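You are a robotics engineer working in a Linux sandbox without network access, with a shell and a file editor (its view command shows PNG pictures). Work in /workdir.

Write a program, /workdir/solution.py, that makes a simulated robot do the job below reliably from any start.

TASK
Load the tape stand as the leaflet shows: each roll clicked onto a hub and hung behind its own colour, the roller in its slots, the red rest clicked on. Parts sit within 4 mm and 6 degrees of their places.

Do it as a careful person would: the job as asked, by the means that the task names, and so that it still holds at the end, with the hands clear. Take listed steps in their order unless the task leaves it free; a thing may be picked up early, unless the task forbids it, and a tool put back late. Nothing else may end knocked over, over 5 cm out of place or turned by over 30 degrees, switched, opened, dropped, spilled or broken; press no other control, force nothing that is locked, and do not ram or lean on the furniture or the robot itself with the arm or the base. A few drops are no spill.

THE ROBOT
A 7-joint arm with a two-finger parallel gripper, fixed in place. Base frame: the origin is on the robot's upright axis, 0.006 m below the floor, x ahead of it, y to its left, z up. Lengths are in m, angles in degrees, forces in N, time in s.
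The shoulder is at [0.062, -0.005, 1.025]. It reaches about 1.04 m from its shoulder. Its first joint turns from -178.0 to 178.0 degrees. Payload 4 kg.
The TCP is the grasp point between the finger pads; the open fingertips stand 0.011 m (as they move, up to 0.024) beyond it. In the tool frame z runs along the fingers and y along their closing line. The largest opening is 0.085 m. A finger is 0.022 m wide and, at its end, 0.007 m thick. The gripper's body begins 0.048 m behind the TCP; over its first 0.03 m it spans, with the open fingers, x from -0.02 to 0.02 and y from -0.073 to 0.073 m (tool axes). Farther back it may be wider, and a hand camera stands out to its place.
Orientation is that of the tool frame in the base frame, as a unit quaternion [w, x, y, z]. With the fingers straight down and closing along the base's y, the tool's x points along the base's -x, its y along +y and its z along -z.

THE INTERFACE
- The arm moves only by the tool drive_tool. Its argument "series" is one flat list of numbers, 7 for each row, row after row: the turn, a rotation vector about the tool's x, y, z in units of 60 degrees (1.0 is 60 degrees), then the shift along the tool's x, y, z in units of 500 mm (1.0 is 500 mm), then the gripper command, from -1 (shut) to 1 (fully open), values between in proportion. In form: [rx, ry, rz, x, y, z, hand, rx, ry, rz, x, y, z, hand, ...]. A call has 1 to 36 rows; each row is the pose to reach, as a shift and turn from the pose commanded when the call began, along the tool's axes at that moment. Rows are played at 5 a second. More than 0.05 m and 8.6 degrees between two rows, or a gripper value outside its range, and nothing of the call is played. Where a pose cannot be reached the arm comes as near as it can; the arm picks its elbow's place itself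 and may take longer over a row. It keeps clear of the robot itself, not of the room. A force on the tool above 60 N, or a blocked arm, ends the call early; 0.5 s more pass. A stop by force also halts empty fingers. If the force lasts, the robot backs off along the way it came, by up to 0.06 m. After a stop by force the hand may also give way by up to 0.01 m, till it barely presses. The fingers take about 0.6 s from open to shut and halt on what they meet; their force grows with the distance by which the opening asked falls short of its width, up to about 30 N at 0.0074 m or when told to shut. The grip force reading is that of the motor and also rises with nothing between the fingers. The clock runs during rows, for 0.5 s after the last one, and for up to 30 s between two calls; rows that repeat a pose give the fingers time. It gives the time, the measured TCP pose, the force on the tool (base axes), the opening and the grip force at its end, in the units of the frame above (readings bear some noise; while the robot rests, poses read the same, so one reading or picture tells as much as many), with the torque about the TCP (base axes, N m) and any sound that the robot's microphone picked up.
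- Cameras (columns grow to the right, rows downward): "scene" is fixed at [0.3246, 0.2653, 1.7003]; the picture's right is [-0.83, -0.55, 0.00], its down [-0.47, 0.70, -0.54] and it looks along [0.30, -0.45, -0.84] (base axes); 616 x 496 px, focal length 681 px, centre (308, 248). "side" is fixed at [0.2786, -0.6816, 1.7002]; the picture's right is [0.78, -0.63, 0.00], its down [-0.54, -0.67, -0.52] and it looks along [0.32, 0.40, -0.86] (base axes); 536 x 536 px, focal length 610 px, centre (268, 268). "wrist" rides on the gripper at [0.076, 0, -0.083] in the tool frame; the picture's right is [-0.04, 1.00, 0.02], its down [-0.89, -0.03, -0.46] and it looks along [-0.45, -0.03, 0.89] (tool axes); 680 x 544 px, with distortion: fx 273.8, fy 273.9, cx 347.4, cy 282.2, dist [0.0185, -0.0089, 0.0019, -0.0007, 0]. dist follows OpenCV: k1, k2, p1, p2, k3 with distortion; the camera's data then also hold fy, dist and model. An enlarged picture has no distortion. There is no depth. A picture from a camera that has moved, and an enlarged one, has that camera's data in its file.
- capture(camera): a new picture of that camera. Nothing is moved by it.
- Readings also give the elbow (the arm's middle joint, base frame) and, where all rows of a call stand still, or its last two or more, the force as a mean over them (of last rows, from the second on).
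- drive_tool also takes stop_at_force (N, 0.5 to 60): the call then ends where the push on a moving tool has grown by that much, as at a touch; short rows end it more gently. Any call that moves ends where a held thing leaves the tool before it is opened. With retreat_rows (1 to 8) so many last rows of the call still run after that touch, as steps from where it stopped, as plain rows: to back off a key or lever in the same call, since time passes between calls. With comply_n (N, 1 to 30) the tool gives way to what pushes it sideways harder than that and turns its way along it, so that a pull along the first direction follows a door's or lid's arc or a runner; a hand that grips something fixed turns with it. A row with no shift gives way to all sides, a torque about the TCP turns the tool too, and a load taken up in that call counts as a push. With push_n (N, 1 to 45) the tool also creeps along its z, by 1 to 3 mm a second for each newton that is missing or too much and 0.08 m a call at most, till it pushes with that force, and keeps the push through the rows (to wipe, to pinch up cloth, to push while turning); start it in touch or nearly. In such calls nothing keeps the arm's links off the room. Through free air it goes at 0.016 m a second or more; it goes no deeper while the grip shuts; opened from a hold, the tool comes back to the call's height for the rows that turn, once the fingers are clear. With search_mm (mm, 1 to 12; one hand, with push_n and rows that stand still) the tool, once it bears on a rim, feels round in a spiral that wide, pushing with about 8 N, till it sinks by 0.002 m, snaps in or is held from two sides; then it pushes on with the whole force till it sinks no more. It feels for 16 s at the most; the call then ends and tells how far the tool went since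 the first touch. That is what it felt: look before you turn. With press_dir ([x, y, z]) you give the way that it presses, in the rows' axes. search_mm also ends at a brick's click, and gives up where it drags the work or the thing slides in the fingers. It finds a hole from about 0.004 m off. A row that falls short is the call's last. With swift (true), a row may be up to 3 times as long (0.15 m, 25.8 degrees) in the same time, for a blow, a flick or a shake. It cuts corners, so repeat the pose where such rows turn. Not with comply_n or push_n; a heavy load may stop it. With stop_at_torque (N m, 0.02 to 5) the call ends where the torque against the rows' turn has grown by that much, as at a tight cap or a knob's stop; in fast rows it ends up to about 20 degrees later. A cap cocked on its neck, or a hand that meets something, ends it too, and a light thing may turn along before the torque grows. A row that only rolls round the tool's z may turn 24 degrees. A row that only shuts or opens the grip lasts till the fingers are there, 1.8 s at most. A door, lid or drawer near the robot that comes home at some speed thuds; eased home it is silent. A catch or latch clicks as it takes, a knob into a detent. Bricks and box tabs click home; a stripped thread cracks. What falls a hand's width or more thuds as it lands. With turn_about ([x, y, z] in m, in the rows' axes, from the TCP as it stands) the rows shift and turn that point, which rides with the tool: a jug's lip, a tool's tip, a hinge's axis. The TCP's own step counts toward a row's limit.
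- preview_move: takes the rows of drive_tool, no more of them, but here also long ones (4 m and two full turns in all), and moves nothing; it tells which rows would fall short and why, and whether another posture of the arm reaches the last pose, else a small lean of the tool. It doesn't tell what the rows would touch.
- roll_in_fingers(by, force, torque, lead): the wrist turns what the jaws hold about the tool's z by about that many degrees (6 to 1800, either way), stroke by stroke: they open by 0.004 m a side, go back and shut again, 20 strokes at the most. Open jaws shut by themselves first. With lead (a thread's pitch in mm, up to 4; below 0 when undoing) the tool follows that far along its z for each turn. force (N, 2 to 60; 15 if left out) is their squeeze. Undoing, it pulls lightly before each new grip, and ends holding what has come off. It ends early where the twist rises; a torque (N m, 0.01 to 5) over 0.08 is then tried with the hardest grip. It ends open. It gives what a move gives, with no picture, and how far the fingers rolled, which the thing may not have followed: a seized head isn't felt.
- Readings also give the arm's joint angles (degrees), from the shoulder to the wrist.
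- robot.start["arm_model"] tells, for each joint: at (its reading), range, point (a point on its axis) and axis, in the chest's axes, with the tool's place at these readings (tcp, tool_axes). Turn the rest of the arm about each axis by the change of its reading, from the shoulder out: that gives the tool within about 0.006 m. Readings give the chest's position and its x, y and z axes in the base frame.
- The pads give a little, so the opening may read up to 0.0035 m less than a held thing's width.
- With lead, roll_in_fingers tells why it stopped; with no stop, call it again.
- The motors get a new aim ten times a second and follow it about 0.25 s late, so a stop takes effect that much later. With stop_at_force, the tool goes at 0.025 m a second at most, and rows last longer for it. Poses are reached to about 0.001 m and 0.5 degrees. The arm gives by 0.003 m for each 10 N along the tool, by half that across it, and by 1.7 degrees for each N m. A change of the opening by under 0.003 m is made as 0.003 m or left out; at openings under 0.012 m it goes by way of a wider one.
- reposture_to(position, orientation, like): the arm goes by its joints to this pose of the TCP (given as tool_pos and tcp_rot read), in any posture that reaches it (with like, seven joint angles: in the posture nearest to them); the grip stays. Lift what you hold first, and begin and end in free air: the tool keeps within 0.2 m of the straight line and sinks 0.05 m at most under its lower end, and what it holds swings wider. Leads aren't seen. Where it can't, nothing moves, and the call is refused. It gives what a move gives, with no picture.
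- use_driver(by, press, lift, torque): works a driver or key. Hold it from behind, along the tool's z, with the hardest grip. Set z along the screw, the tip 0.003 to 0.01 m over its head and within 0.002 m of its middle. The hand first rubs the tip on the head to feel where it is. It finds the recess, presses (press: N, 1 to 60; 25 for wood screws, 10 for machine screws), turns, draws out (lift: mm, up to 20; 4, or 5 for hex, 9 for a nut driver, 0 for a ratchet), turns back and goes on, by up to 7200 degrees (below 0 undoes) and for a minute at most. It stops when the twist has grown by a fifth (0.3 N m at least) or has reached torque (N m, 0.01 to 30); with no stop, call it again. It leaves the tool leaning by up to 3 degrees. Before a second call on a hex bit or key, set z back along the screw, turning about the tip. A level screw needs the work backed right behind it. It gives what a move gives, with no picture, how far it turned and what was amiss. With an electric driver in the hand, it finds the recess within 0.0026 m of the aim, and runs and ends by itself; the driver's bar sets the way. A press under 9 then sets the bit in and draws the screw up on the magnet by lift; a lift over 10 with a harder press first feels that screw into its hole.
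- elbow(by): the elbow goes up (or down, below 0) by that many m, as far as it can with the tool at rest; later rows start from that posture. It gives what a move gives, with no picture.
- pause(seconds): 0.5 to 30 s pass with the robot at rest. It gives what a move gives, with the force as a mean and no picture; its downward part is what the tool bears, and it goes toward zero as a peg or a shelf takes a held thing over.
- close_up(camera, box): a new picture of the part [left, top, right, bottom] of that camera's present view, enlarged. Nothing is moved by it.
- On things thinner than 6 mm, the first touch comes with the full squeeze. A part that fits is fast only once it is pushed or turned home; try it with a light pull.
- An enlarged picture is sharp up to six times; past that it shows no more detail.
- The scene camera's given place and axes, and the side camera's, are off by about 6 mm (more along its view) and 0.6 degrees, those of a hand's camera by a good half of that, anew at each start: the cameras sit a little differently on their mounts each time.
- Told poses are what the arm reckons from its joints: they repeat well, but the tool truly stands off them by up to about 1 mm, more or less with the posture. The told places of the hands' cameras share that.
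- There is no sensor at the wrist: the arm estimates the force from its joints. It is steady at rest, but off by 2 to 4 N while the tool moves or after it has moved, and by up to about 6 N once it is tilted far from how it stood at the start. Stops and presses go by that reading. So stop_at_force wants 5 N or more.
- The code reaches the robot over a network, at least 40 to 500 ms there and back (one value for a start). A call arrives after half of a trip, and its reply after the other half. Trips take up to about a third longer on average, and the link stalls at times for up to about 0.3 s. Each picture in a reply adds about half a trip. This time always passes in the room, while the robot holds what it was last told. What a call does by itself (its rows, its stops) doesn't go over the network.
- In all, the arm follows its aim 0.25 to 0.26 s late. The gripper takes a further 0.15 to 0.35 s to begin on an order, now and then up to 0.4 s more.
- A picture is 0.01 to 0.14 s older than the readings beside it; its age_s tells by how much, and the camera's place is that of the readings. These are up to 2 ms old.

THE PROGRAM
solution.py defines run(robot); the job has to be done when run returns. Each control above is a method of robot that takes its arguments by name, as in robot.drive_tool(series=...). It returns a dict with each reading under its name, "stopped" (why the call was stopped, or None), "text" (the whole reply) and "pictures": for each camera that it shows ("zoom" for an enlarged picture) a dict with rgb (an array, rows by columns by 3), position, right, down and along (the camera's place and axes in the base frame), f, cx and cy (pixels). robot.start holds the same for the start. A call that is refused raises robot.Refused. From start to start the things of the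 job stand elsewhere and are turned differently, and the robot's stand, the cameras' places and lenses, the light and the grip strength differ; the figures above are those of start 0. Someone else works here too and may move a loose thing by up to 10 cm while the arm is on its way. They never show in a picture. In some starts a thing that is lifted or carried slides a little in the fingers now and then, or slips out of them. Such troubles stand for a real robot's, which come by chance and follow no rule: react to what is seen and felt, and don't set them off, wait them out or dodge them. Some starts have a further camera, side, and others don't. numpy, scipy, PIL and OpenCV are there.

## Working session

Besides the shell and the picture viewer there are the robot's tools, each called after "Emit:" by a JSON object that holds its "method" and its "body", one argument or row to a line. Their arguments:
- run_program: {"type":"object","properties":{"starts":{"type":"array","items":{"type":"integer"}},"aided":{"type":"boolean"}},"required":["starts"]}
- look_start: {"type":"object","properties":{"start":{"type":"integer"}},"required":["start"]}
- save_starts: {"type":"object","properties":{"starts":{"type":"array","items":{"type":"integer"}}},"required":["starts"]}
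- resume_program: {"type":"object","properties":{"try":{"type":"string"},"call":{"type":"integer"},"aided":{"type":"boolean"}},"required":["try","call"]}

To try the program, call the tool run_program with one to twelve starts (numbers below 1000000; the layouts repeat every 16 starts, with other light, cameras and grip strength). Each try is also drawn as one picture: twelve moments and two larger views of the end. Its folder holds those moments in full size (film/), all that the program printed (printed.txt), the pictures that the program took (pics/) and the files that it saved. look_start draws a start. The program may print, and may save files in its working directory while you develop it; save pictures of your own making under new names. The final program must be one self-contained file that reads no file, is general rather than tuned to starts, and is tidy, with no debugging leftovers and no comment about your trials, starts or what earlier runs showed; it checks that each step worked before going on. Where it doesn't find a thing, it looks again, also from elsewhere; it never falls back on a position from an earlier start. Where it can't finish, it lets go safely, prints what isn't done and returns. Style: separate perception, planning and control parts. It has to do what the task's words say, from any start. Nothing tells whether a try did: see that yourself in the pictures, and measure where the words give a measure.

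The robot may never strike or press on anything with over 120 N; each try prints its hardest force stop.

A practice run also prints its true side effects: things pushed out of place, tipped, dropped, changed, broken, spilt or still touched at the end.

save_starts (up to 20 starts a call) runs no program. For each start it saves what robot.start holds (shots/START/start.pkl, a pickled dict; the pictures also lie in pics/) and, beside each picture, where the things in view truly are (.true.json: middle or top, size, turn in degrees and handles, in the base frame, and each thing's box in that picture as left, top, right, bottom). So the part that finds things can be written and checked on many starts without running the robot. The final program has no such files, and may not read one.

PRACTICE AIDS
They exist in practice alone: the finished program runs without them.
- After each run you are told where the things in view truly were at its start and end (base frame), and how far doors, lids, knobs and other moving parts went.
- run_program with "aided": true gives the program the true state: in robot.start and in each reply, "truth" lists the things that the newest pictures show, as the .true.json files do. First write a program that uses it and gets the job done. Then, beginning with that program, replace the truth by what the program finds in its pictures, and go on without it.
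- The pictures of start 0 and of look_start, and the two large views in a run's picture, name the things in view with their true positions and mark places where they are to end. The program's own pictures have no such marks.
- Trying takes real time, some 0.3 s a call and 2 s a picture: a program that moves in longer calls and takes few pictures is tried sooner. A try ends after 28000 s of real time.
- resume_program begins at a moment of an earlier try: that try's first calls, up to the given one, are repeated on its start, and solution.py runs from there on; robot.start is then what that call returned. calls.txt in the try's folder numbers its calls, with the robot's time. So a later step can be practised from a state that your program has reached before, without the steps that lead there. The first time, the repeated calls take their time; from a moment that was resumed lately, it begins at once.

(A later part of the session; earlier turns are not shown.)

Emit:
{"method": "run_program", "body": {
  "starts": [0,3,1,5,6,7,9,10,13,14,15],
  "aided": true
}}

```text
start 0: the program ran to its end; ended at 495 s after 341 calls; force stops 0; side effects: none; picture: runs/010_start0/film.png
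truly, at the start (base frame, m): tape hub middle [0.644, -0.155, 0.728], turned -96.0 degrees; tape hub middle [0.652, -0.081, 0.728], turned -96.0 degrees; tape hub middle [0.661, -0.007, 0.728], turned -176.0 degrees; guide roller middle [0.59, -0.565, 0.719], turned -6.0 degrees; pink marking tape roll middle [0.734, -0.169, 0.714], turned -99.0 degrees; green marking tape roll middle [0.744, -0.091, 0.714], turned 141.0 degrees; orange marking tape roll middle [0.779, -0.01, 0.714], turned -100.0 degrees; red tape rest middle [0.646, -0.628, 0.713], turned 63.0 degrees
truly, at the end (base frame, m): tape hub middle [0.698, -0.385, 0.755], turned -6.0 degrees; tape hub middle [0.702, -0.329, 0.755], turned -6.0 degrees; tape hub middle [0.709, -0.274, 0.755], turned 174.0 degrees; guide roller middle [0.655, -0.324, 0.743], turned -6.0 degrees; pink marking tape roll middle [0.709, -0.274, 0.755], turned 174.0 degrees; green marking tape roll middle [0.702, -0.329, 0.755], turned 174.0 degrees; orange marking tape roll middle [0.698, -0.385, 0.755], turned -6.0 degrees; red tape rest middle [0.626, -0.321, 0.746], turned 84.0 degrees; tape stand base middle [0.665, -0.325, 0.734], turned -96.0 degrees; tape stand parts board middle [0.679, -0.327, 0.706], turned -96.0 degrees; tape stand leaflet middle [0.924, -0.285, 0.811], turned -100.0 degrees
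Trying again: the green slipped out of the fingers.
The tape stand is loaded.

start 3: the program ran to its end; ended at 458 s after 307 calls; force stops 0; side effects: none; picture: runs/010_start3/film.png
truly, at the start (base frame, m): tape hub middle [0.589, -0.037, 0.75], turned -113.0 degrees; tape hub middle [0.568, 0.067, 0.749], turned 42.0 degrees; tape hub middle [0.591, 0.111, 0.75], turned -91.0 degrees; guide roller middle [0.575, -0.447, 0.741], turned -1.0 degrees; pink marking tape roll middle [0.699, -0.062, 0.736], turned 101.0 degrees; green marking tape roll middle [0.68, 0.044, 0.736], turned 134.0 degrees; orange marking tape roll middle [0.688, 0.116, 0.736], turned -47.0 degrees; red tape rest middle [0.679, -0.478, 0.735], turned -131.0 degrees
truly, at the end (base frame, m): tape hub middle [0.664, -0.26, 0.777], turned 179.0 degrees; tape hub middle [0.664, -0.204, 0.777], turned 179.0 degrees; tape hub middle [0.665, -0.148, 0.777], turned 179.0 degrees; guide roller middle [0.615, -0.203, 0.764], turned -1.0 degrees; pink marking tape roll middle [0.665, -0.148, 0.777], turned -1.0 degrees; green marking tape roll middle [0.664, -0.204, 0.777], turned 179.0 degrees; orange marking tape roll middle [0.664, -0.26, 0.777], turned -1.0 degrees; red tape rest middle [0.587, -0.203, 0.768], turned -91.0 degrees; tape stand base middle [0.626, -0.204, 0.756], turned -91.0 degrees; tape stand parts board middle [0.639, -0.204, 0.728], turned -91.0 degrees; tape stand leaflet middle [0.899, -0.306, 0.839], turned -93.0 degrees
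The tape stand is loaded.

start 1: the program ran to its end; ended at 459 s after 289 calls; force stops 0; side effects: none; picture: runs/010_start1/film.png
truly, at the start (base frame, m): tape hub middle [0.532, -0.144, 0.874], turned -99.0 degrees; tape hub middle [0.546, -0.06, 0.874], turned -99.0 degrees; tape hub middle [0.559, 0.023, 0.874], turned -99.0 degrees; guide roller middle [0.448, -0.602, 0.865], turned -9.0 degrees; pink marking tape roll middle [0.617, -0.152, 0.859], turned 35.0 degrees; green marking tape roll middle [0.659, -0.09, 0.859], turned 108.0 degrees; orange marking tape roll middle [0.68, 0.026, 0.859], turned 112.0 degrees; red tape rest middle [0.562, -0.648, 0.858], turned -97.0 degrees; tape stand base middle [0.546, -0.337, 0.882], turned -99.0 degrees; tape stand parts board middle [0.561, -0.339, 0.85], turned -99.0 degrees
truly, at the end (base frame, m): tape hub middle [0.578, -0.406, 0.905], turned -9.0 degrees; tape hub middle [0.589, -0.343, 0.905], turned -9.0 degrees; tape hub middle [0.598, -0.281, 0.905], turned -9.0 degrees; guide roller middle [0.534, -0.335, 0.891], turned -9.0 degrees; pink marking tape roll middle [0.598, -0.281, 0.905], turned -9.0 degrees; green marking tape roll middle [0.589, -0.343, 0.905], turned 171.0 degrees; orange marking tape roll middle [0.578, -0.406, 0.905], turned 171.0 degrees; red tape rest middle [0.502, -0.329, 0.896], turned -99.0 degrees; tape stand base middle [0.546, -0.337, 0.882], turned -99.0 degrees; tape stand parts board middle [0.561, -0.339, 0.85], turned -99.0 degrees; tape stand leaflet middle [0.823, -0.414, 0.986], turned -102.0 degrees
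The tape stand is loaded.

start 5: the program ran to its end; ended at 431 s after 282 calls; force stops 0; side effects: none; picture: runs/010_start5/film.png
truly, at the start (base frame, m): tape hub middle [0.609, 0.156, 0.871], turned -79.0 degrees; tape hub middle [0.593, 0.241, 0.871], turned -79.0 degrees; tape hub middle [0.577, 0.326, 0.871], turned -79.0 degrees; guide roller middle [0.687, -0.316, 0.862], turned 11.0 degrees; pink marking tape roll middle [0.707, 0.189, 0.856], turned 102.0 degrees; green marking tape roll middle [0.707, 0.356, 0.856], turned -101.0 degrees; orange marking tape roll middle [0.7, 0.261, 0.856], turned 118.0 degrees; red tape rest middle [0.816, -0.397, 0.854], turned 129.0 degrees; tape stand base middle [0.69, -0.025, 0.879], turned -79.0 degrees; tape stand parts board middle [0.705, -0.023, 0.847], turned -79.0 degrees
truly, at the end (base frame, m): tape hub middle [0.746, -0.081, 0.903], turned -169.0 degrees; tape hub middle [0.733, -0.017, 0.903], turned -169.0 degrees; tape hub middle [0.722, 0.047, 0.903], turned -170.0 degrees; guide roller middle [0.676, -0.029, 0.889], turned 11.0 degrees; pink marking tape roll middle [0.722, 0.047, 0.903], turned -170.0 degrees; green marking tape roll middle [0.733, -0.017, 0.903], turned -169.0 degrees; orange marking tape roll middle [0.746, -0.081, 0.903], turned 11.0 degrees; red tape rest middle [0.645, -0.034, 0.893], turned 101.0 degrees; tape stand base middle [0.69, -0.025, 0.879], turned -79.0 degrees; tape stand parts board middle [0.705, -0.023, 0.847], turned -79.0 degrees; tape stand leaflet middle [0.968, 0.024, 0.98], turned -80.0 degrees
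The tape stand is loaded.

start 6: the program ran to its end; ended at 432 s after 295 calls; force stops 0; side effects: none; picture: runs/010_start6/film.png
truly, at the start (base frame, m): tape hub middle [0.542, 0.077, 0.696], turned -84.0 degrees; tape hub middle [0.535, 0.155, 0.696], turned -84.0 degrees; tape hub middle [0.527, 0.233, 0.696], turned -84.0 degrees; guide roller middle [0.575, -0.355, 0.687], turned 6.0 degrees; pink marking tape roll middle [0.656, 0.239, 0.682], turned -50.0 degrees; green marking tape roll middle [0.664, 0.096, 0.682], turned 40.0 degrees; orange marking tape roll middle [0.63, 0.167, 0.682], turned -158.0 degrees; red tape rest middle [0.656, -0.376, 0.681], turned -119.0 degrees; tape stand base middle [0.6, -0.093, 0.703], turned -84.0 degrees; tape stand parts board middle [0.614, -0.092, 0.674], turned -84.0 degrees
truly, at the end (base frame, m): tape hub middle [0.646, -0.148, 0.725], turned 5.0 degrees; tape hub middle [0.64, -0.089, 0.725], turned -174.0 degrees; tape hub middle [0.635, -0.03, 0.725], turned -174.0 degrees; guide roller middle [0.588, -0.095, 0.712], turned 6.0 degrees; pink marking tape roll middle [0.635, -0.03, 0.725], turned -174.0 degrees; green marking tape roll middle [0.64, -0.089, 0.725], turned 6.0 degrees; orange marking tape roll middle [0.646, -0.148, 0.725], turned -175.0 degrees; red tape rest middle [0.559, -0.097, 0.716], turned 96.0 degrees; tape stand base middle [0.6, -0.093, 0.703], turned -84.0 degrees; tape stand parts board middle [0.614, -0.092, 0.674], turned -84.0 degrees; tape stand leaflet middle [0.855, -0.04, 0.79], turned -82.0 degrees
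The tape stand is loaded.

start 7: the program ran to its end; ended at 654 s after 365 calls; force stops 0; side effects: tp rest was dropped, not set down; picture: runs/010_start7/film.png
truly, at the start (base frame, m): tape hub middle [0.602, 0.046, 0.791], turned -94.0 degrees; tape hub middle [0.607, 0.131, 0.791], turned -94.0 degrees; tape hub middle [0.613, 0.216, 0.791], turned -94.0 degrees; guide roller middle [0.562, -0.424, 0.781], turned -4.0 degrees; pink marking tape roll middle [0.724, 0.114, 0.776], turned 177.0 degrees; green marking tape roll middle [0.743, 0.224, 0.776], turned 86.0 degrees; orange marking tape roll middle [0.712, 0.031, 0.776], turned 83.0 degrees; red tape rest middle [0.692, -0.431, 0.774], turned 103.0 degrees; tape stand base middle [0.635, -0.147, 0.799], turned -94.0 degrees; tape stand parts board middle [0.65, -0.148, 0.767], turned -94.0 degrees
truly, at the end (base frame, m): tape hub middle [0.674, -0.213, 0.822], turned -4.0 degrees; tape hub middle [0.677, -0.149, 0.822], turned -4.0 degrees; tape hub middle [0.682, -0.086, 0.822], turned 176.0 degrees; guide roller middle [0.622, -0.145, 0.808], turned -4.0 degrees; pink marking tape roll middle [0.682, -0.086, 0.822], turned 176.0 degrees; green marking tape roll middle [0.677, -0.149, 0.822], turned -4.0 degrees; orange marking tape roll middle [0.674, -0.213, 0.822], turned 176.0 degrees; red tape rest middle [0.487, -0.311, 0.774], turned -172.0 degrees; tape stand base middle [0.635, -0.147, 0.799], turned -94.0 degrees; tape stand parts board middle [0.65, -0.148, 0.767], turned -94.0 degrees; tape stand leaflet middle [0.928, -0.204, 0.879], turned -88.0 degrees
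Trying again: the green slipped out of the fingers.
Trying again: the green slipped out of the fingers.
Trying again: the roller could not go to its seat as it lay.
Trying again: the roller does not sit in its place.
Trying again: the rest slipped out of the fingers.
Trying again: the rest could not go to its seat as it lay.
Trying again: the rest could not go to its seat as it lay.
Trying again: the rest could not go to its seat as it lay.
Trying again: the rest could not go to its seat as it lay.
Trying again: the rest could not go to its seat as it lay.
Trying again: the rest could not go to its seat as it lay.
Trying again: the rest could not go to its seat as it lay.
Trying again: the rest could not go to its seat as it lay.
Trying again: the rest could not go to its seat as it lay.
Trying again: the rest could not go to its seat as it lay.
Trying again: the rest could not go to its seat as it lay.
Not done: rest.

start 9: the program ran to its end; ended at 448 s after 297 calls; force stops 0; side effects: none; picture: runs/010_start9/film.png
truly, at the start (base frame, m): tape hub middle [0.65, -0.084, 0.759], turned -97.0 degrees; tape hub middle [0.66, -0.007, 0.759], turned -97.0 degrees; tape hub middle [0.669, 0.069, 0.759], turned -97.0 degrees; guide roller middle [0.59, -0.503, 0.75], turned -7.0 degrees; pink marking tape roll middle [0.754, 0.068, 0.745], turned 100.0 degrees; green marking tape roll middle [0.756, -0.109, 0.745], turned -32.0 degrees; orange marking tape roll middle [0.765, -0.009, 0.745], turned 172.0 degrees; red tape rest middle [0.685, -0.509, 0.744], turned 46.0 degrees; tape stand base middle [0.67, -0.259, 0.766], turned -97.0 degrees; tape stand parts board middle [0.683, -0.26, 0.737], turned -97.0 degrees
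truly, at the end (base frame, m): tape hub middle [0.702, -0.32, 0.787], turned -7.0 degrees; tape hub middle [0.708, -0.263, 0.787], turned -7.0 degrees; tape hub middle [0.716, -0.205, 0.787], turned 173.0 degrees; guide roller middle [0.659, -0.256, 0.774], turned -7.0 degrees; pink marking tape roll middle [0.716, -0.205, 0.787], turned 173.0 degrees; green marking tape roll middle [0.708, -0.263, 0.787], turned -7.0 degrees; orange marking tape roll middle [0.702, -0.32, 0.787], turned 173.0 degrees; red tape rest middle [0.63, -0.254, 0.778], turned -97.0 degrees; tape stand base middle [0.67, -0.259, 0.766], turned -97.0 degrees; tape stand parts board middle [0.683, -0.26, 0.737], turned -97.0 degrees; tape stand leaflet middle [0.939, -0.289, 0.852], turned -98.0 degrees
The tape stand is loaded.

start 10: the program ran to its end; ended at 428 s after 292 calls; force stops 0; side effects: none; picture: runs/010_start10/film.png
truly, at the start (base frame, m): tape hub middle [0.625, 0.173, 0.786], turned -80.0 degrees; tape hub middle [0.611, 0.251, 0.786], turned -80.0 degrees; tape hub middle [0.597, 0.33, 0.786], turned -5.0 degrees; guide roller middle [0.692, -0.261, 0.777], turned 10.0 degrees; pink marking tape roll middle [0.711, 0.261, 0.772], turned -103.0 degrees; green marking tape roll middle [0.685, 0.349, 0.772], turned 165.0 degrees; orange marking tape roll middle [0.75, 0.187, 0.772], turned 180.0 degrees; red tape rest middle [0.777, -0.272, 0.77], turned 69.0 degrees
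truly, at the end (base frame, m): tape hub middle [0.747, -0.046, 0.815], turned 11.0 degrees; tape hub middle [0.737, 0.014, 0.815], turned -170.0 degrees; tape hub middle [0.726, 0.072, 0.815], turned 10.0 degrees; guide roller middle [0.686, 0.003, 0.802], turned 10.0 degrees; pink marking tape roll middle [0.726, 0.072, 0.815], turned -170.0 degrees; green marking tape roll middle [0.737, 0.014, 0.815], turned -170.0 degrees; orange marking tape roll middle [0.747, -0.046, 0.815], turned -169.0 degrees; red tape rest middle [0.656, -0.001, 0.806], turned 100.0 degrees; tape stand base middle [0.697, 0.006, 0.793], turned -80.0 degrees; tape stand parts board middle [0.711, 0.008, 0.763], turned -80.0 degrees; tape stand leaflet middle [0.958, 0.06, 0.877], turned -81.0 degrees
Trying again: the pink is not where it was.
The tape stand is loaded.

start 13: the program ran to its end; ended at 461 s after 309 calls; force stops 0; side effects: none; picture: runs/010_start13/film.png
truly, at the start (base frame, m): tape hub middle [0.57, -0.183, 0.691], turned -102.0 degrees; tape hub middle [0.586, -0.11, 0.691], turned -102.0 degrees; tape hub middle [0.601, -0.036, 0.691], turned -102.0 degrees; guide roller middle [0.478, -0.589, 0.682], turned -12.0 degrees; pink marking tape roll middle [0.663, -0.19, 0.678], turned 124.0 degrees; green marking tape roll middle [0.691, -0.036, 0.678], turned -178.0 degrees; orange marking tape roll middle [0.683, -0.116, 0.678], turned 17.0 degrees; red tape rest middle [0.571, -0.596, 0.676], turned -98.0 degrees; tape stand base middle [0.576, -0.356, 0.698], turned -102.0 degrees; tape stand parts board middle [0.589, -0.359, 0.67], turned -102.0 degrees
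truly, at the end (base frame, m): tape hub middle [0.602, -0.419, 0.719], turned -12.0 degrees; tape hub middle [0.613, -0.364, 0.719], turned -12.0 degrees; tape hub middle [0.624, -0.308, 0.719], turned -12.0 degrees; guide roller middle [0.565, -0.353, 0.706], turned -12.0 degrees; pink marking tape roll middle [0.624, -0.308, 0.719], turned 168.0 degrees; green marking tape roll middle [0.613, -0.364, 0.719], turned 168.0 degrees; orange marking tape roll middle [0.602, -0.419, 0.719], turned -12.0 degrees; red tape rest middle [0.537, -0.348, 0.71], turned -102.0 degrees; tape stand base middle [0.576, -0.356, 0.698], turned -102.0 degrees; tape stand parts board middle [0.589, -0.359, 0.67], turned -102.0 degrees; tape stand leaflet middle [0.843, -0.395, 0.775], turned -103.0 degrees
The tape stand is loaded.

start 14: the program ran to its end; ended at 464 s after 316 calls; force stops 0; side effects: none; picture: runs/010_start14/film.png
truly, at the start (base frame, m): tape hub middle [0.602, 0.004, 0.782], turned 100.0 degrees; tape hub middle [0.608, 0.091, 0.782], turned 73.0 degrees; tape hub middle [0.613, 0.178, 0.782], turned -43.0 degrees; guide roller middle [0.56, -0.475, 0.772], turned -4.0 degrees; pink marking tape roll middle [0.724, 0.069, 0.766], turned 155.0 degrees; green marking tape roll middle [0.713, -0.02, 0.766], turned -124.0 degrees; orange marking tape roll middle [0.708, 0.184, 0.766], turned -40.0 degrees; red tape rest middle [0.656, -0.554, 0.765], turned -138.0 degrees; tape stand base middle [0.635, -0.193, 0.79], turned -94.0 degrees; tape stand parts board middle [0.65, -0.194, 0.757], turned -94.0 degrees
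truly, at the end (base frame, m): tape hub middle [0.674, -0.261, 0.814], turned 176.0 degrees; tape hub middle [0.68, -0.195, 0.814], turned -4.0 degrees; tape hub middle [0.683, -0.13, 0.814], turned -4.0 degrees; guide roller middle [0.622, -0.191, 0.799], turned -4.0 degrees; pink marking tape roll middle [0.683, -0.13, 0.814], turned 176.0 degrees; green marking tape roll middle [0.68, -0.195, 0.814], turned 176.0 degrees; orange marking tape roll middle [0.674, -0.261, 0.814], turned -4.0 degrees; red tape rest middle [0.589, -0.19, 0.804], turned 86.0 degrees; tape stand base middle [0.635, -0.193, 0.79], turned -94.0 degrees; tape stand parts board middle [0.651, -0.194, 0.757], turned -94.0 degrees; tape stand leaflet middle [0.925, -0.186, 0.887], turned -96.0 degrees
The tape stand is loaded.

start 15: the program ran to its end; ended at 419 s after 281 calls; force stops 0; side effects: none; picture: runs/010_start15/film.png
truly, at the start (base frame, m): tape hub middle [0.576, 0.1, 0.776], turned -82.0 degrees; tape hub middle [0.564, 0.185, 0.776], turned -82.0 degrees; tape hub middle [0.551, 0.269, 0.776], turned -82.0 degrees; guide roller middle [0.633, -0.367, 0.766], turned 8.0 degrees; pink marking tape roll middle [0.711, 0.102, 0.761], turned -174.0 degrees; green marking tape roll middle [0.696, 0.195, 0.761], turned 55.0 degrees; orange marking tape roll middle [0.653, 0.307, 0.761], turned -113.0 degrees; red tape rest middle [0.795, -0.364, 0.76], turned -30.0 degrees
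truly, at the end (base frame, m): tape hub middle [0.699, -0.138, 0.808], turned 8.0 degrees; tape hub middle [0.69, -0.075, 0.808], turned -172.0 degrees; tape hub middle [0.681, -0.012, 0.808], turned -171.0 degrees; guide roller middle [0.635, -0.084, 0.794], turned -172.0 degrees; pink marking tape roll middle [0.681, -0.012, 0.808], turned -171.0 degrees; green marking tape roll middle [0.69, -0.075, 0.808], turned 8.0 degrees; orange marking tape roll middle [0.699, -0.138, 0.808], turned -172.0 degrees; red tape rest middle [0.603, -0.088, 0.798], turned -82.0 degrees; tape stand base middle [0.647, -0.081, 0.784], turned -82.0 degrees; tape stand parts board middle [0.662, -0.079, 0.752], turned -82.0 degrees; tape stand leaflet middle [0.921, -0.014, 0.879], turned -84.0 degrees
The tape stand is loaded.
```

```bash
cd /workdir && wc -l src/*.py dev/* && cat src/g_job.py
```

```text
   113 src/a_geometry.py
   133 src/b_shape.py
   258 src/c_kit.py
   456 src/d_perception.py
   343 src/e_planning.py
   136 src/f_control.py
   353 src/g_job.py
    87 dev/P1.pkl
     6 dev/build.sh
    59 dev/common.py
    97 dev/dimfit.py
    23 dev/dimfit2.py
    23 dev/dimfit3.py
    15 dev/dimfit4.py
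    37 dev/e1.py
    53 dev/e2.py
    52 dev/e3.py
    39 dev/e4.py
     8 dev/ed.py
    93 dev/hooks.py
    22 dev/lib.py
    14 dev/mont.py
    30 dev/reach.py
    15 dev/replay.py
     3 dev/sum.sh
    15 dev/t1.py
    10 dev/t2.py
     7 dev/t3.py
    22 dev/t4.py
    19 dev/t5.py
    39 dev/t6.py
     9 dev/t7.py
    13 dev/t8.py
    13 dev/t9.py
  2615 total


# ======================================================================================
# The job
# ======================================================================================

class Job:
    ATTEMPTS = 12
    SMALLEST_SCALE = 0.85 * MM

    # The distance, twist and slant of the views in which the stand is measured.
    STAND_VIEWS = [(0.25, 0, 15), (0.22, 75, 30), (0.18, 0, 0), (0.22, -75, 30)]

    # Spots over which to look for parts, in the stand's frame.
    SPOTS = [(10, 270), (0, -310), (0, 0), (-220, 230), (-220, -230), (0, 480), (0, -480)]

    def __init__(self, robot):
        self.robot = robot
        self.arm = Arm(robot)
        self.camera = Camera(robot, self.arm)
        self.scene = None

    # ---- Getting about ----

    def travel(self, goal):
        arm = self.arm
        distance, degrees = arm.tool.gap(goal)
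        if distance > 0.012 or degrees > 6:
            route = plan_route(self.scene, arm.tool, goal, arm.load)
            if route is None:
                raise Setback("there is no clear way for the hand")
            if length(tool_for(route[0]).p - arm.tool.p) > 0.003:
                arm.line(tool_for(route[0]))
            for joints in route[1:]:
                arm.swing_to(joints)
        if not arm.line(goal, rest=2) or length(goal.p - arm.tool.p) > 0.01:
            raise Setback("the hand did not get to its place")

    def view(self, point, distance, twist=0, slant=0):
        tool = plan_view(self.scene, self.camera.bracket, point, distance, twist, slant)
        if tool:
            self.travel(tool)
            self.arm.open_to(FULL_OPENING)
        return tool is not None

    # ---- Looking ----

    def sight_stand(self):
        for yaw, tilt in itertools.product((0, -30, 30), (30, 45, 12)):
            lookout = Pose(turn(Y, -tilt) @ DOWN, (0.42, 0, 1.14)).turned(turn(Z, yaw), SHOULDER)
            self.arm.swing_to(joints_for(lookout.matrix())[0])
            self.arm.line(lookout, rest=2)
            wide = self.camera.take()
            for patch in green_patches(wide)[:4]:
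                guess = stand_guesses(wide, patch, self.SMALLEST_SCALE)[0]
                picture = self.camera.take(guess.corners(), 0.04)
                stand = find_stand(picture, self.SMALLEST_SCALE)
                if stand:
                    return picture, fit(stand, picture, CLOSE).thing
        raise Setback("the stand is not in sight")

    def measure_stand(self):
        """Find the stand's pose and size, and the camera's error, from several sides."""
        sightings = [self.sight_stand()]
        self.scene = Scene(sightings[0][1], read_label(*sightings[0]))
        for distance, twist, slant in self.STAND_VIEWS:
            stand = self.scene.stand
            if not self.view(stand.out((0, 0, 30)), distance, twist, slant):
                continue
            picture = self.camera.take(stand.corners(), 0.06 if len(sightings) == 1 else 0.01)
            seen = find_stand(picture, stand.scale) or stand
            seen, support = fit(seen, picture, CLOSE)
            if support > CONVINCING:
                sightings.append((picture, seen))
                stand, self.camera.correction, disagreement = calibrate(sightings)
                self.scene = Scene(stand, read_label(picture, seen) or self.scene.bay_colours)
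        if len(sightings) < 4 or disagreement > 3 or not self.scene.bay_colours:
            raise Setback("the views of the stand do not agree")

    def survey(self, sought):
        """Note the parts in view whose places are not known, and forget those that have
        gone. A sought part that has been handled before may lie on top of other things."""
        scene, wide = self.scene, self.camera.take()
        overview = Overview(wide, scene)

        def in_view(part):
            return wide.shows(part.cloud(), scene.things(part)).mean() > 0.5

        for part in scene.loose:
            if in_view(part) and fit(part, wide, UPRIGHT, scene.things(part)).support < 0.4:
                scene.forget(part)
        for name in (*TAPE_COLOURS, "hub", *BARS):
            if scene.missing(name) <= 0:
                continue
            hints = scene.hints.get(name, []) if name == sought else []
            sightings = overview.find(*scene.sort_of(name), bool(hints))
            tries = scene.missing(name) + (3 if name == sought else 0)
            for guesses in sightings[:tries] + [[hint] for hint in hints if in_view(hint)]:
                if scene.missing(name) > 0:
                    part = identify(guesses, self.camera.take(guesses[0].corners(), 0.02), scene)
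                    if part:
                        scene.note(part)

    def find(self, name):
        """The loose parts of a name. Looks over the bench if none is known."""
        scene = self.scene
        spots = [scene.stand.out((x, y, 0)) for x, y in self.SPOTS]
        last = np.r_[scene.last_seen.get(name, spots[name in BARS])[:2], spots[0][2]]
        spots = [last] + sorted((spot for spot in spots if length(spot - last) > 0.05),
                                key=lambda spot: length(spot - last))
        angles = ((0, 0), (70, 25), (-70, 25))
        views = [(last, 0.28, *how) for how in angles]
        views += [(spot, 0.3, *how) for how in angles for spot in spots[1:]]
        while not scene.named(name):
            if not views:
                raise Setback(f"the {name} is not in sight")
            if self.view(*views.pop(0)):
                self.survey(name)
        return scene.named(name)

    def look_at_load(self):
        """Measure how the load sits in the fingers. Tells whether it was seen."""
        arm, expected = self.arm, self.arm.held()
        picture = self.camera.take(expected.corners(), 0.02)
        seen = best_fit(slid_poses(expected, arm.tool), picture, CLOSE, self.scene.things(), 0.7)
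        if seen.support > CONVINCING:
            arm.load = expected.at(arm.tool.inverse() @ seen.thing.pose)
        return seen.support > CONVINCING

    def look_at_seat(self, seat):
        """The seat as it is seen from here, which cancels the arm's own errors."""
        scene, anchor = self.scene, seat.anchor
        others = [thing for thing in scene.things(anchor) if thing is not anchor]
        seen = best_fit([anchor], self.camera.take(anchor.corners()), UPRIGHT,
                        others + [self.arm.held()])
        if seen.support < 0.45:
            scene.forget(anchor)
            raise Setback("the seat is not where it was")
        return seat._replace(anchor=seen.thing)

    def is_in_place(self, part):
        """Whether a picture shows a part at its pose."""
        others = [thing for thing in self.scene.things(part) if thing.name != part.name]
        seen = best_fit([part], self.camera.take(part.corners()), CLOSE, others)
        return seen.support > 0.45 and is_near(seen.thing, part, 0.0038, 5)

    # ---- Handling ----

    def pick(self, part, targets):
        """Take a part so that it can go to one of some poses. Tells whether there was a way."""
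        arm, scene, pivot = self.arm, self.scene, part.pose.p
        for _ in range(6):
            grip = plan_grip(scene, part, targets)
            if grip is None:
                return False
            self.travel(grip.tool.shifted(-APPROACH * grip.tool.z))
            arm.open_to(max(grip.opening, 0.05))
            scene.forget(part)
            planned = part
            part = identify(swivelled(part, pivot), self.camera.take(part.corners(), 0.02), scene)
            if part is None:
                raise Setback(f"the {planned.name} is not where it was")
            if not is_near(part, planned, 0.005, 4):
                continue
            tool = motion(planned, part) @ grip.tool
            scene.hints[part.name] = [part, part.at(targets[0])]
            arm.open_to(grip.opening)
            arm.align(tool.shifted(-0.035 * tool.z))
            if arm.feel(tool, 0.005) < 0.003:
                arm.open_to(0)
            if not grip.skew and -0.0045 < arm.opening - grip.hold.width < 0.003:
                arm.load = part.at(grip.hold.hand.inverse())
                arm.line(tool.shifted(LIFT * Z), 0.005)
                return True
            self.release(grip)
            if not grip.skew:
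                break
            part, pivot = part.at(tool @ grip.hold.hand.inverse()), tool.out(PADS)
        raise Setback(f"the fingers did not get hold of the {part.name}")

    def hover(self, targets, aside=0.0, near=None):
        """Bring the load over one of some poses, and see how it sits in the fingers there.
        Gives the stance that would put it there, and whether the load was seen."""
        arm, seen = self.arm, False
        for look in range(4):
            stance = plan_placing(self.scene, arm.load, arm.opening, targets, near)
            if stance is None or look and near.gap(stance.tool)[1] < 5:
                break
            near = stance.tool
            self.travel(near.shifted(HOVER * Z - aside * unit(level(near.x))))
            seen = self.look_at_load()
        return stance, seen

    def insert(self, seat):
        """Lower the load into its seat. Gives the stance and the force before the touch."""
        arm, tool, clicks = self.arm, None, self.arm.clicks
        for _ in range(5):
            if not all(self.hover([seat.pose], 0 if seat.anchor.shape is STAND else 0.03, tool)):
                break
            goal = self.look_at_seat(seat).pose
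            stance = plan_placing(self.scene, arm.load, arm.opening, [goal], arm.tool)
            if stance is None:
                break
            tool = stance.tool
            arm.line(tool.shifted(HOVER * Z))
            entry = tool.shifted((seat.entry * seat.anchor.scale + 0.004) * Z)
            if arm.feel(entry, 0.005) < 0.003:
                arm.align(entry)
                unloaded = arm.force
                arm.feel(tool, 0.002)
                if arm.clicks > clicks or (self.look_at_load()
                                           and is_near(arm.held(), arm.load.at(goal), 0.0035, 4)):
                    return stance, unloaded
            arm.line(tool.shifted(HOVER * Z), 0.008)
        raise Setback(f"the {arm.load.name} does not go into its seat as it is held")

    def release(self, stance):
        self.arm.open_to(stance.opening)
        self.arm.back_off()

    def set_down(self):
        """Lay the load on a free part of the board, by touch."""
        arm, scene = self.arm, self.scene
        places = free_places(scene, arm.held())
        stance, seen = self.hover(places)
        if stance is None:
            stance, seen = plan_letting_go(arm.load, arm.opening, places[0].p), False
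        self.travel(stance.tool.shifted(HOVER * Z))
        arm.feel(stance.tool.shifted(0 if seen else -0.01 * Z))
        scene.last_seen[arm.load.name] = arm.held().pose.p
        self.release(stance)

    def fetch(self, part, seat):
        """Carry a part into its seat; one that lies awkwardly is first laid out afresh."""
        if self.pick(part, [seat.pose]):
            return self.insert(seat)
        if self.pick(part, free_places(self.scene, part)):
            self.set_down()
        self.scene.forget(part)
        raise Setback(f"the {part.name} could not go to its seat as it lay")

    def click_on(self, part, seat):
        """Put a part on its seat, unless it lies there, and press it till it clicks."""
        arm, clicks, seated = self.arm, self.arm.clicks, part.at(seat.pose)
        try:
            if not is_near(part, seated, 0.005, 6):
                stance, unloaded = self.fetch(part, seat)
                if arm.clicks == clicks and length(level(arm.tool.out(PADS) - seat.pose.p)) < 0.03:
                    arm.press(unloaded, 32, 0.005)
                self.release(stance)
            if arm.clicks == clicks:
                self.tamp(seated)
        finally:
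            self.scene.forget(part)
            if arm.clicks > clicks:
                self.scene.clicked.add(part.name)
        if arm.clicks == clicks:
            raise Setback(f"the {part.name} did not click")

    def tamp(self, part):
        """Press a part home with the fingertips."""
        arm = self.arm
        self.scene.note(part)
        stance = plan_tamping(self.scene, part)
        if stance:
            self.travel(stance.tool.shifted(LIFT * Z))
            arm.open_to(stance.opening)
            unloaded, clicks = arm.force, arm.clicks
            arm.feel(stance.tool, 0.002)
            if arm.clicks == clicks:
                arm.press(unloaded, 48, 0.009)
            arm.back_off()

    # ---- The steps ----

    def ready_hub(self, roll):
        """A bare hub that stands in a socket; stray hubs are put into sockets first."""
        scene = self.scene
        hubs = self.find("hub")
        seated = [hub for hub in hubs if scene.socket_under(hub) and angle(hub.pose.z, Z) < 8]
        for hub in (hub for hub in hubs if hub not in seated):
            room = Room(scene, hub)
            seat = max((seat_in_socket(socket) for socket in scene.sockets[::-1]),
                       key=lambda seat: room.around(hub.at(seat.pose.shifted(0.02 * Z))))
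            self.release(self.fetch(hub, seat)[0])
            if not self.is_in_place(hub.at(seat.pose)):
                raise Setback("the hub does not stand in its socket")
            seated.append(hub.at(seat.pose))
            scene.note(seated[-1])
        hub = max(seated, key=lambda hub: (length(hub.pose.p - roll.pose.p) < 0.01, hub.pose.p[1]))
        return hub.at(seat_in_socket(scene.socket_under(hub)).pose)

    def mount_roll(self, colour):
        hub = self.ready_hub(self.find(colour)[0])
        self.click_on(self.find(colour)[0], seat_on_hub(hub))
        self.scene.forget(hub)
        self.scene.note(self.scene.part("spool", colour, hub.pose))

    def fit_part(self, name):
        """Put one part in its place on the stand."""
        scene, seat = self.scene, seat_on_stand(self.scene, name)
        if name in TAPE_COLOURS and name not in scene.clicked:
            self.mount_roll(name)
        part = self.find(name)[0]
        seated = part.at(seat.pose)
        if name == "rest" and not (name in scene.clicked and is_near(part, seated, 0.004, 5)):
            self.click_on(part, seat)
        elif not is_near(part, seated, 0.004, 5):
            self.release(self.fetch(part, seat)[0])
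        scene.forget(part)
        scene.last_seen[name] = seat.pose.p
        if not self.is_in_place(seated):
            raise Setback(f"the {name} does not sit in its place")
        scene.placed[name] = seated

    def inspect(self):
        """Look at the loaded stand from above, and strike off what is out of place."""
        scene = self.scene
        self.view(scene.stand.out((0, 0, 45)), 0.25, slant=10)
        for name, part in list(scene.placed.items()):
            if not self.is_in_place(part):
                del scene.placed[name]

    def persist(self, step, *arguments):
        """Try a step till it works. Tells whether it did."""
        for _ in range(self.ATTEMPTS):
            try:
                if self.arm.load:
                    self.set_down()
                step(*arguments)
                return True
            except (Setback, self.robot.Refused) as setback:
                print(f"Trying again: {setback}.")
                if isinstance(setback, Dropped):
                    self.scene.last_seen[setback.part.name] = setback.part.pose.p
        return False

    def do(self):
        if not self.persist(self.measure_stand):
            print("Not done: the stand was not found, so nothing is loaded.")
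            return
        names, placed = [*self.scene.bay_colours, *BARS], self.scene.placed
        for _ in range(3):
            finished = all(name in placed or self.persist(self.fit_part, name) for name in names)
            self.persist(self.inspect)
            if not finished or len(placed) == len(names):
                break
        missing = [name for name in names if name not in placed]
        print(f"Not done: {', '.join(missing)}." if missing else "The tape stand is loaded.")


def run(robot):
    Job(robot).do()
```

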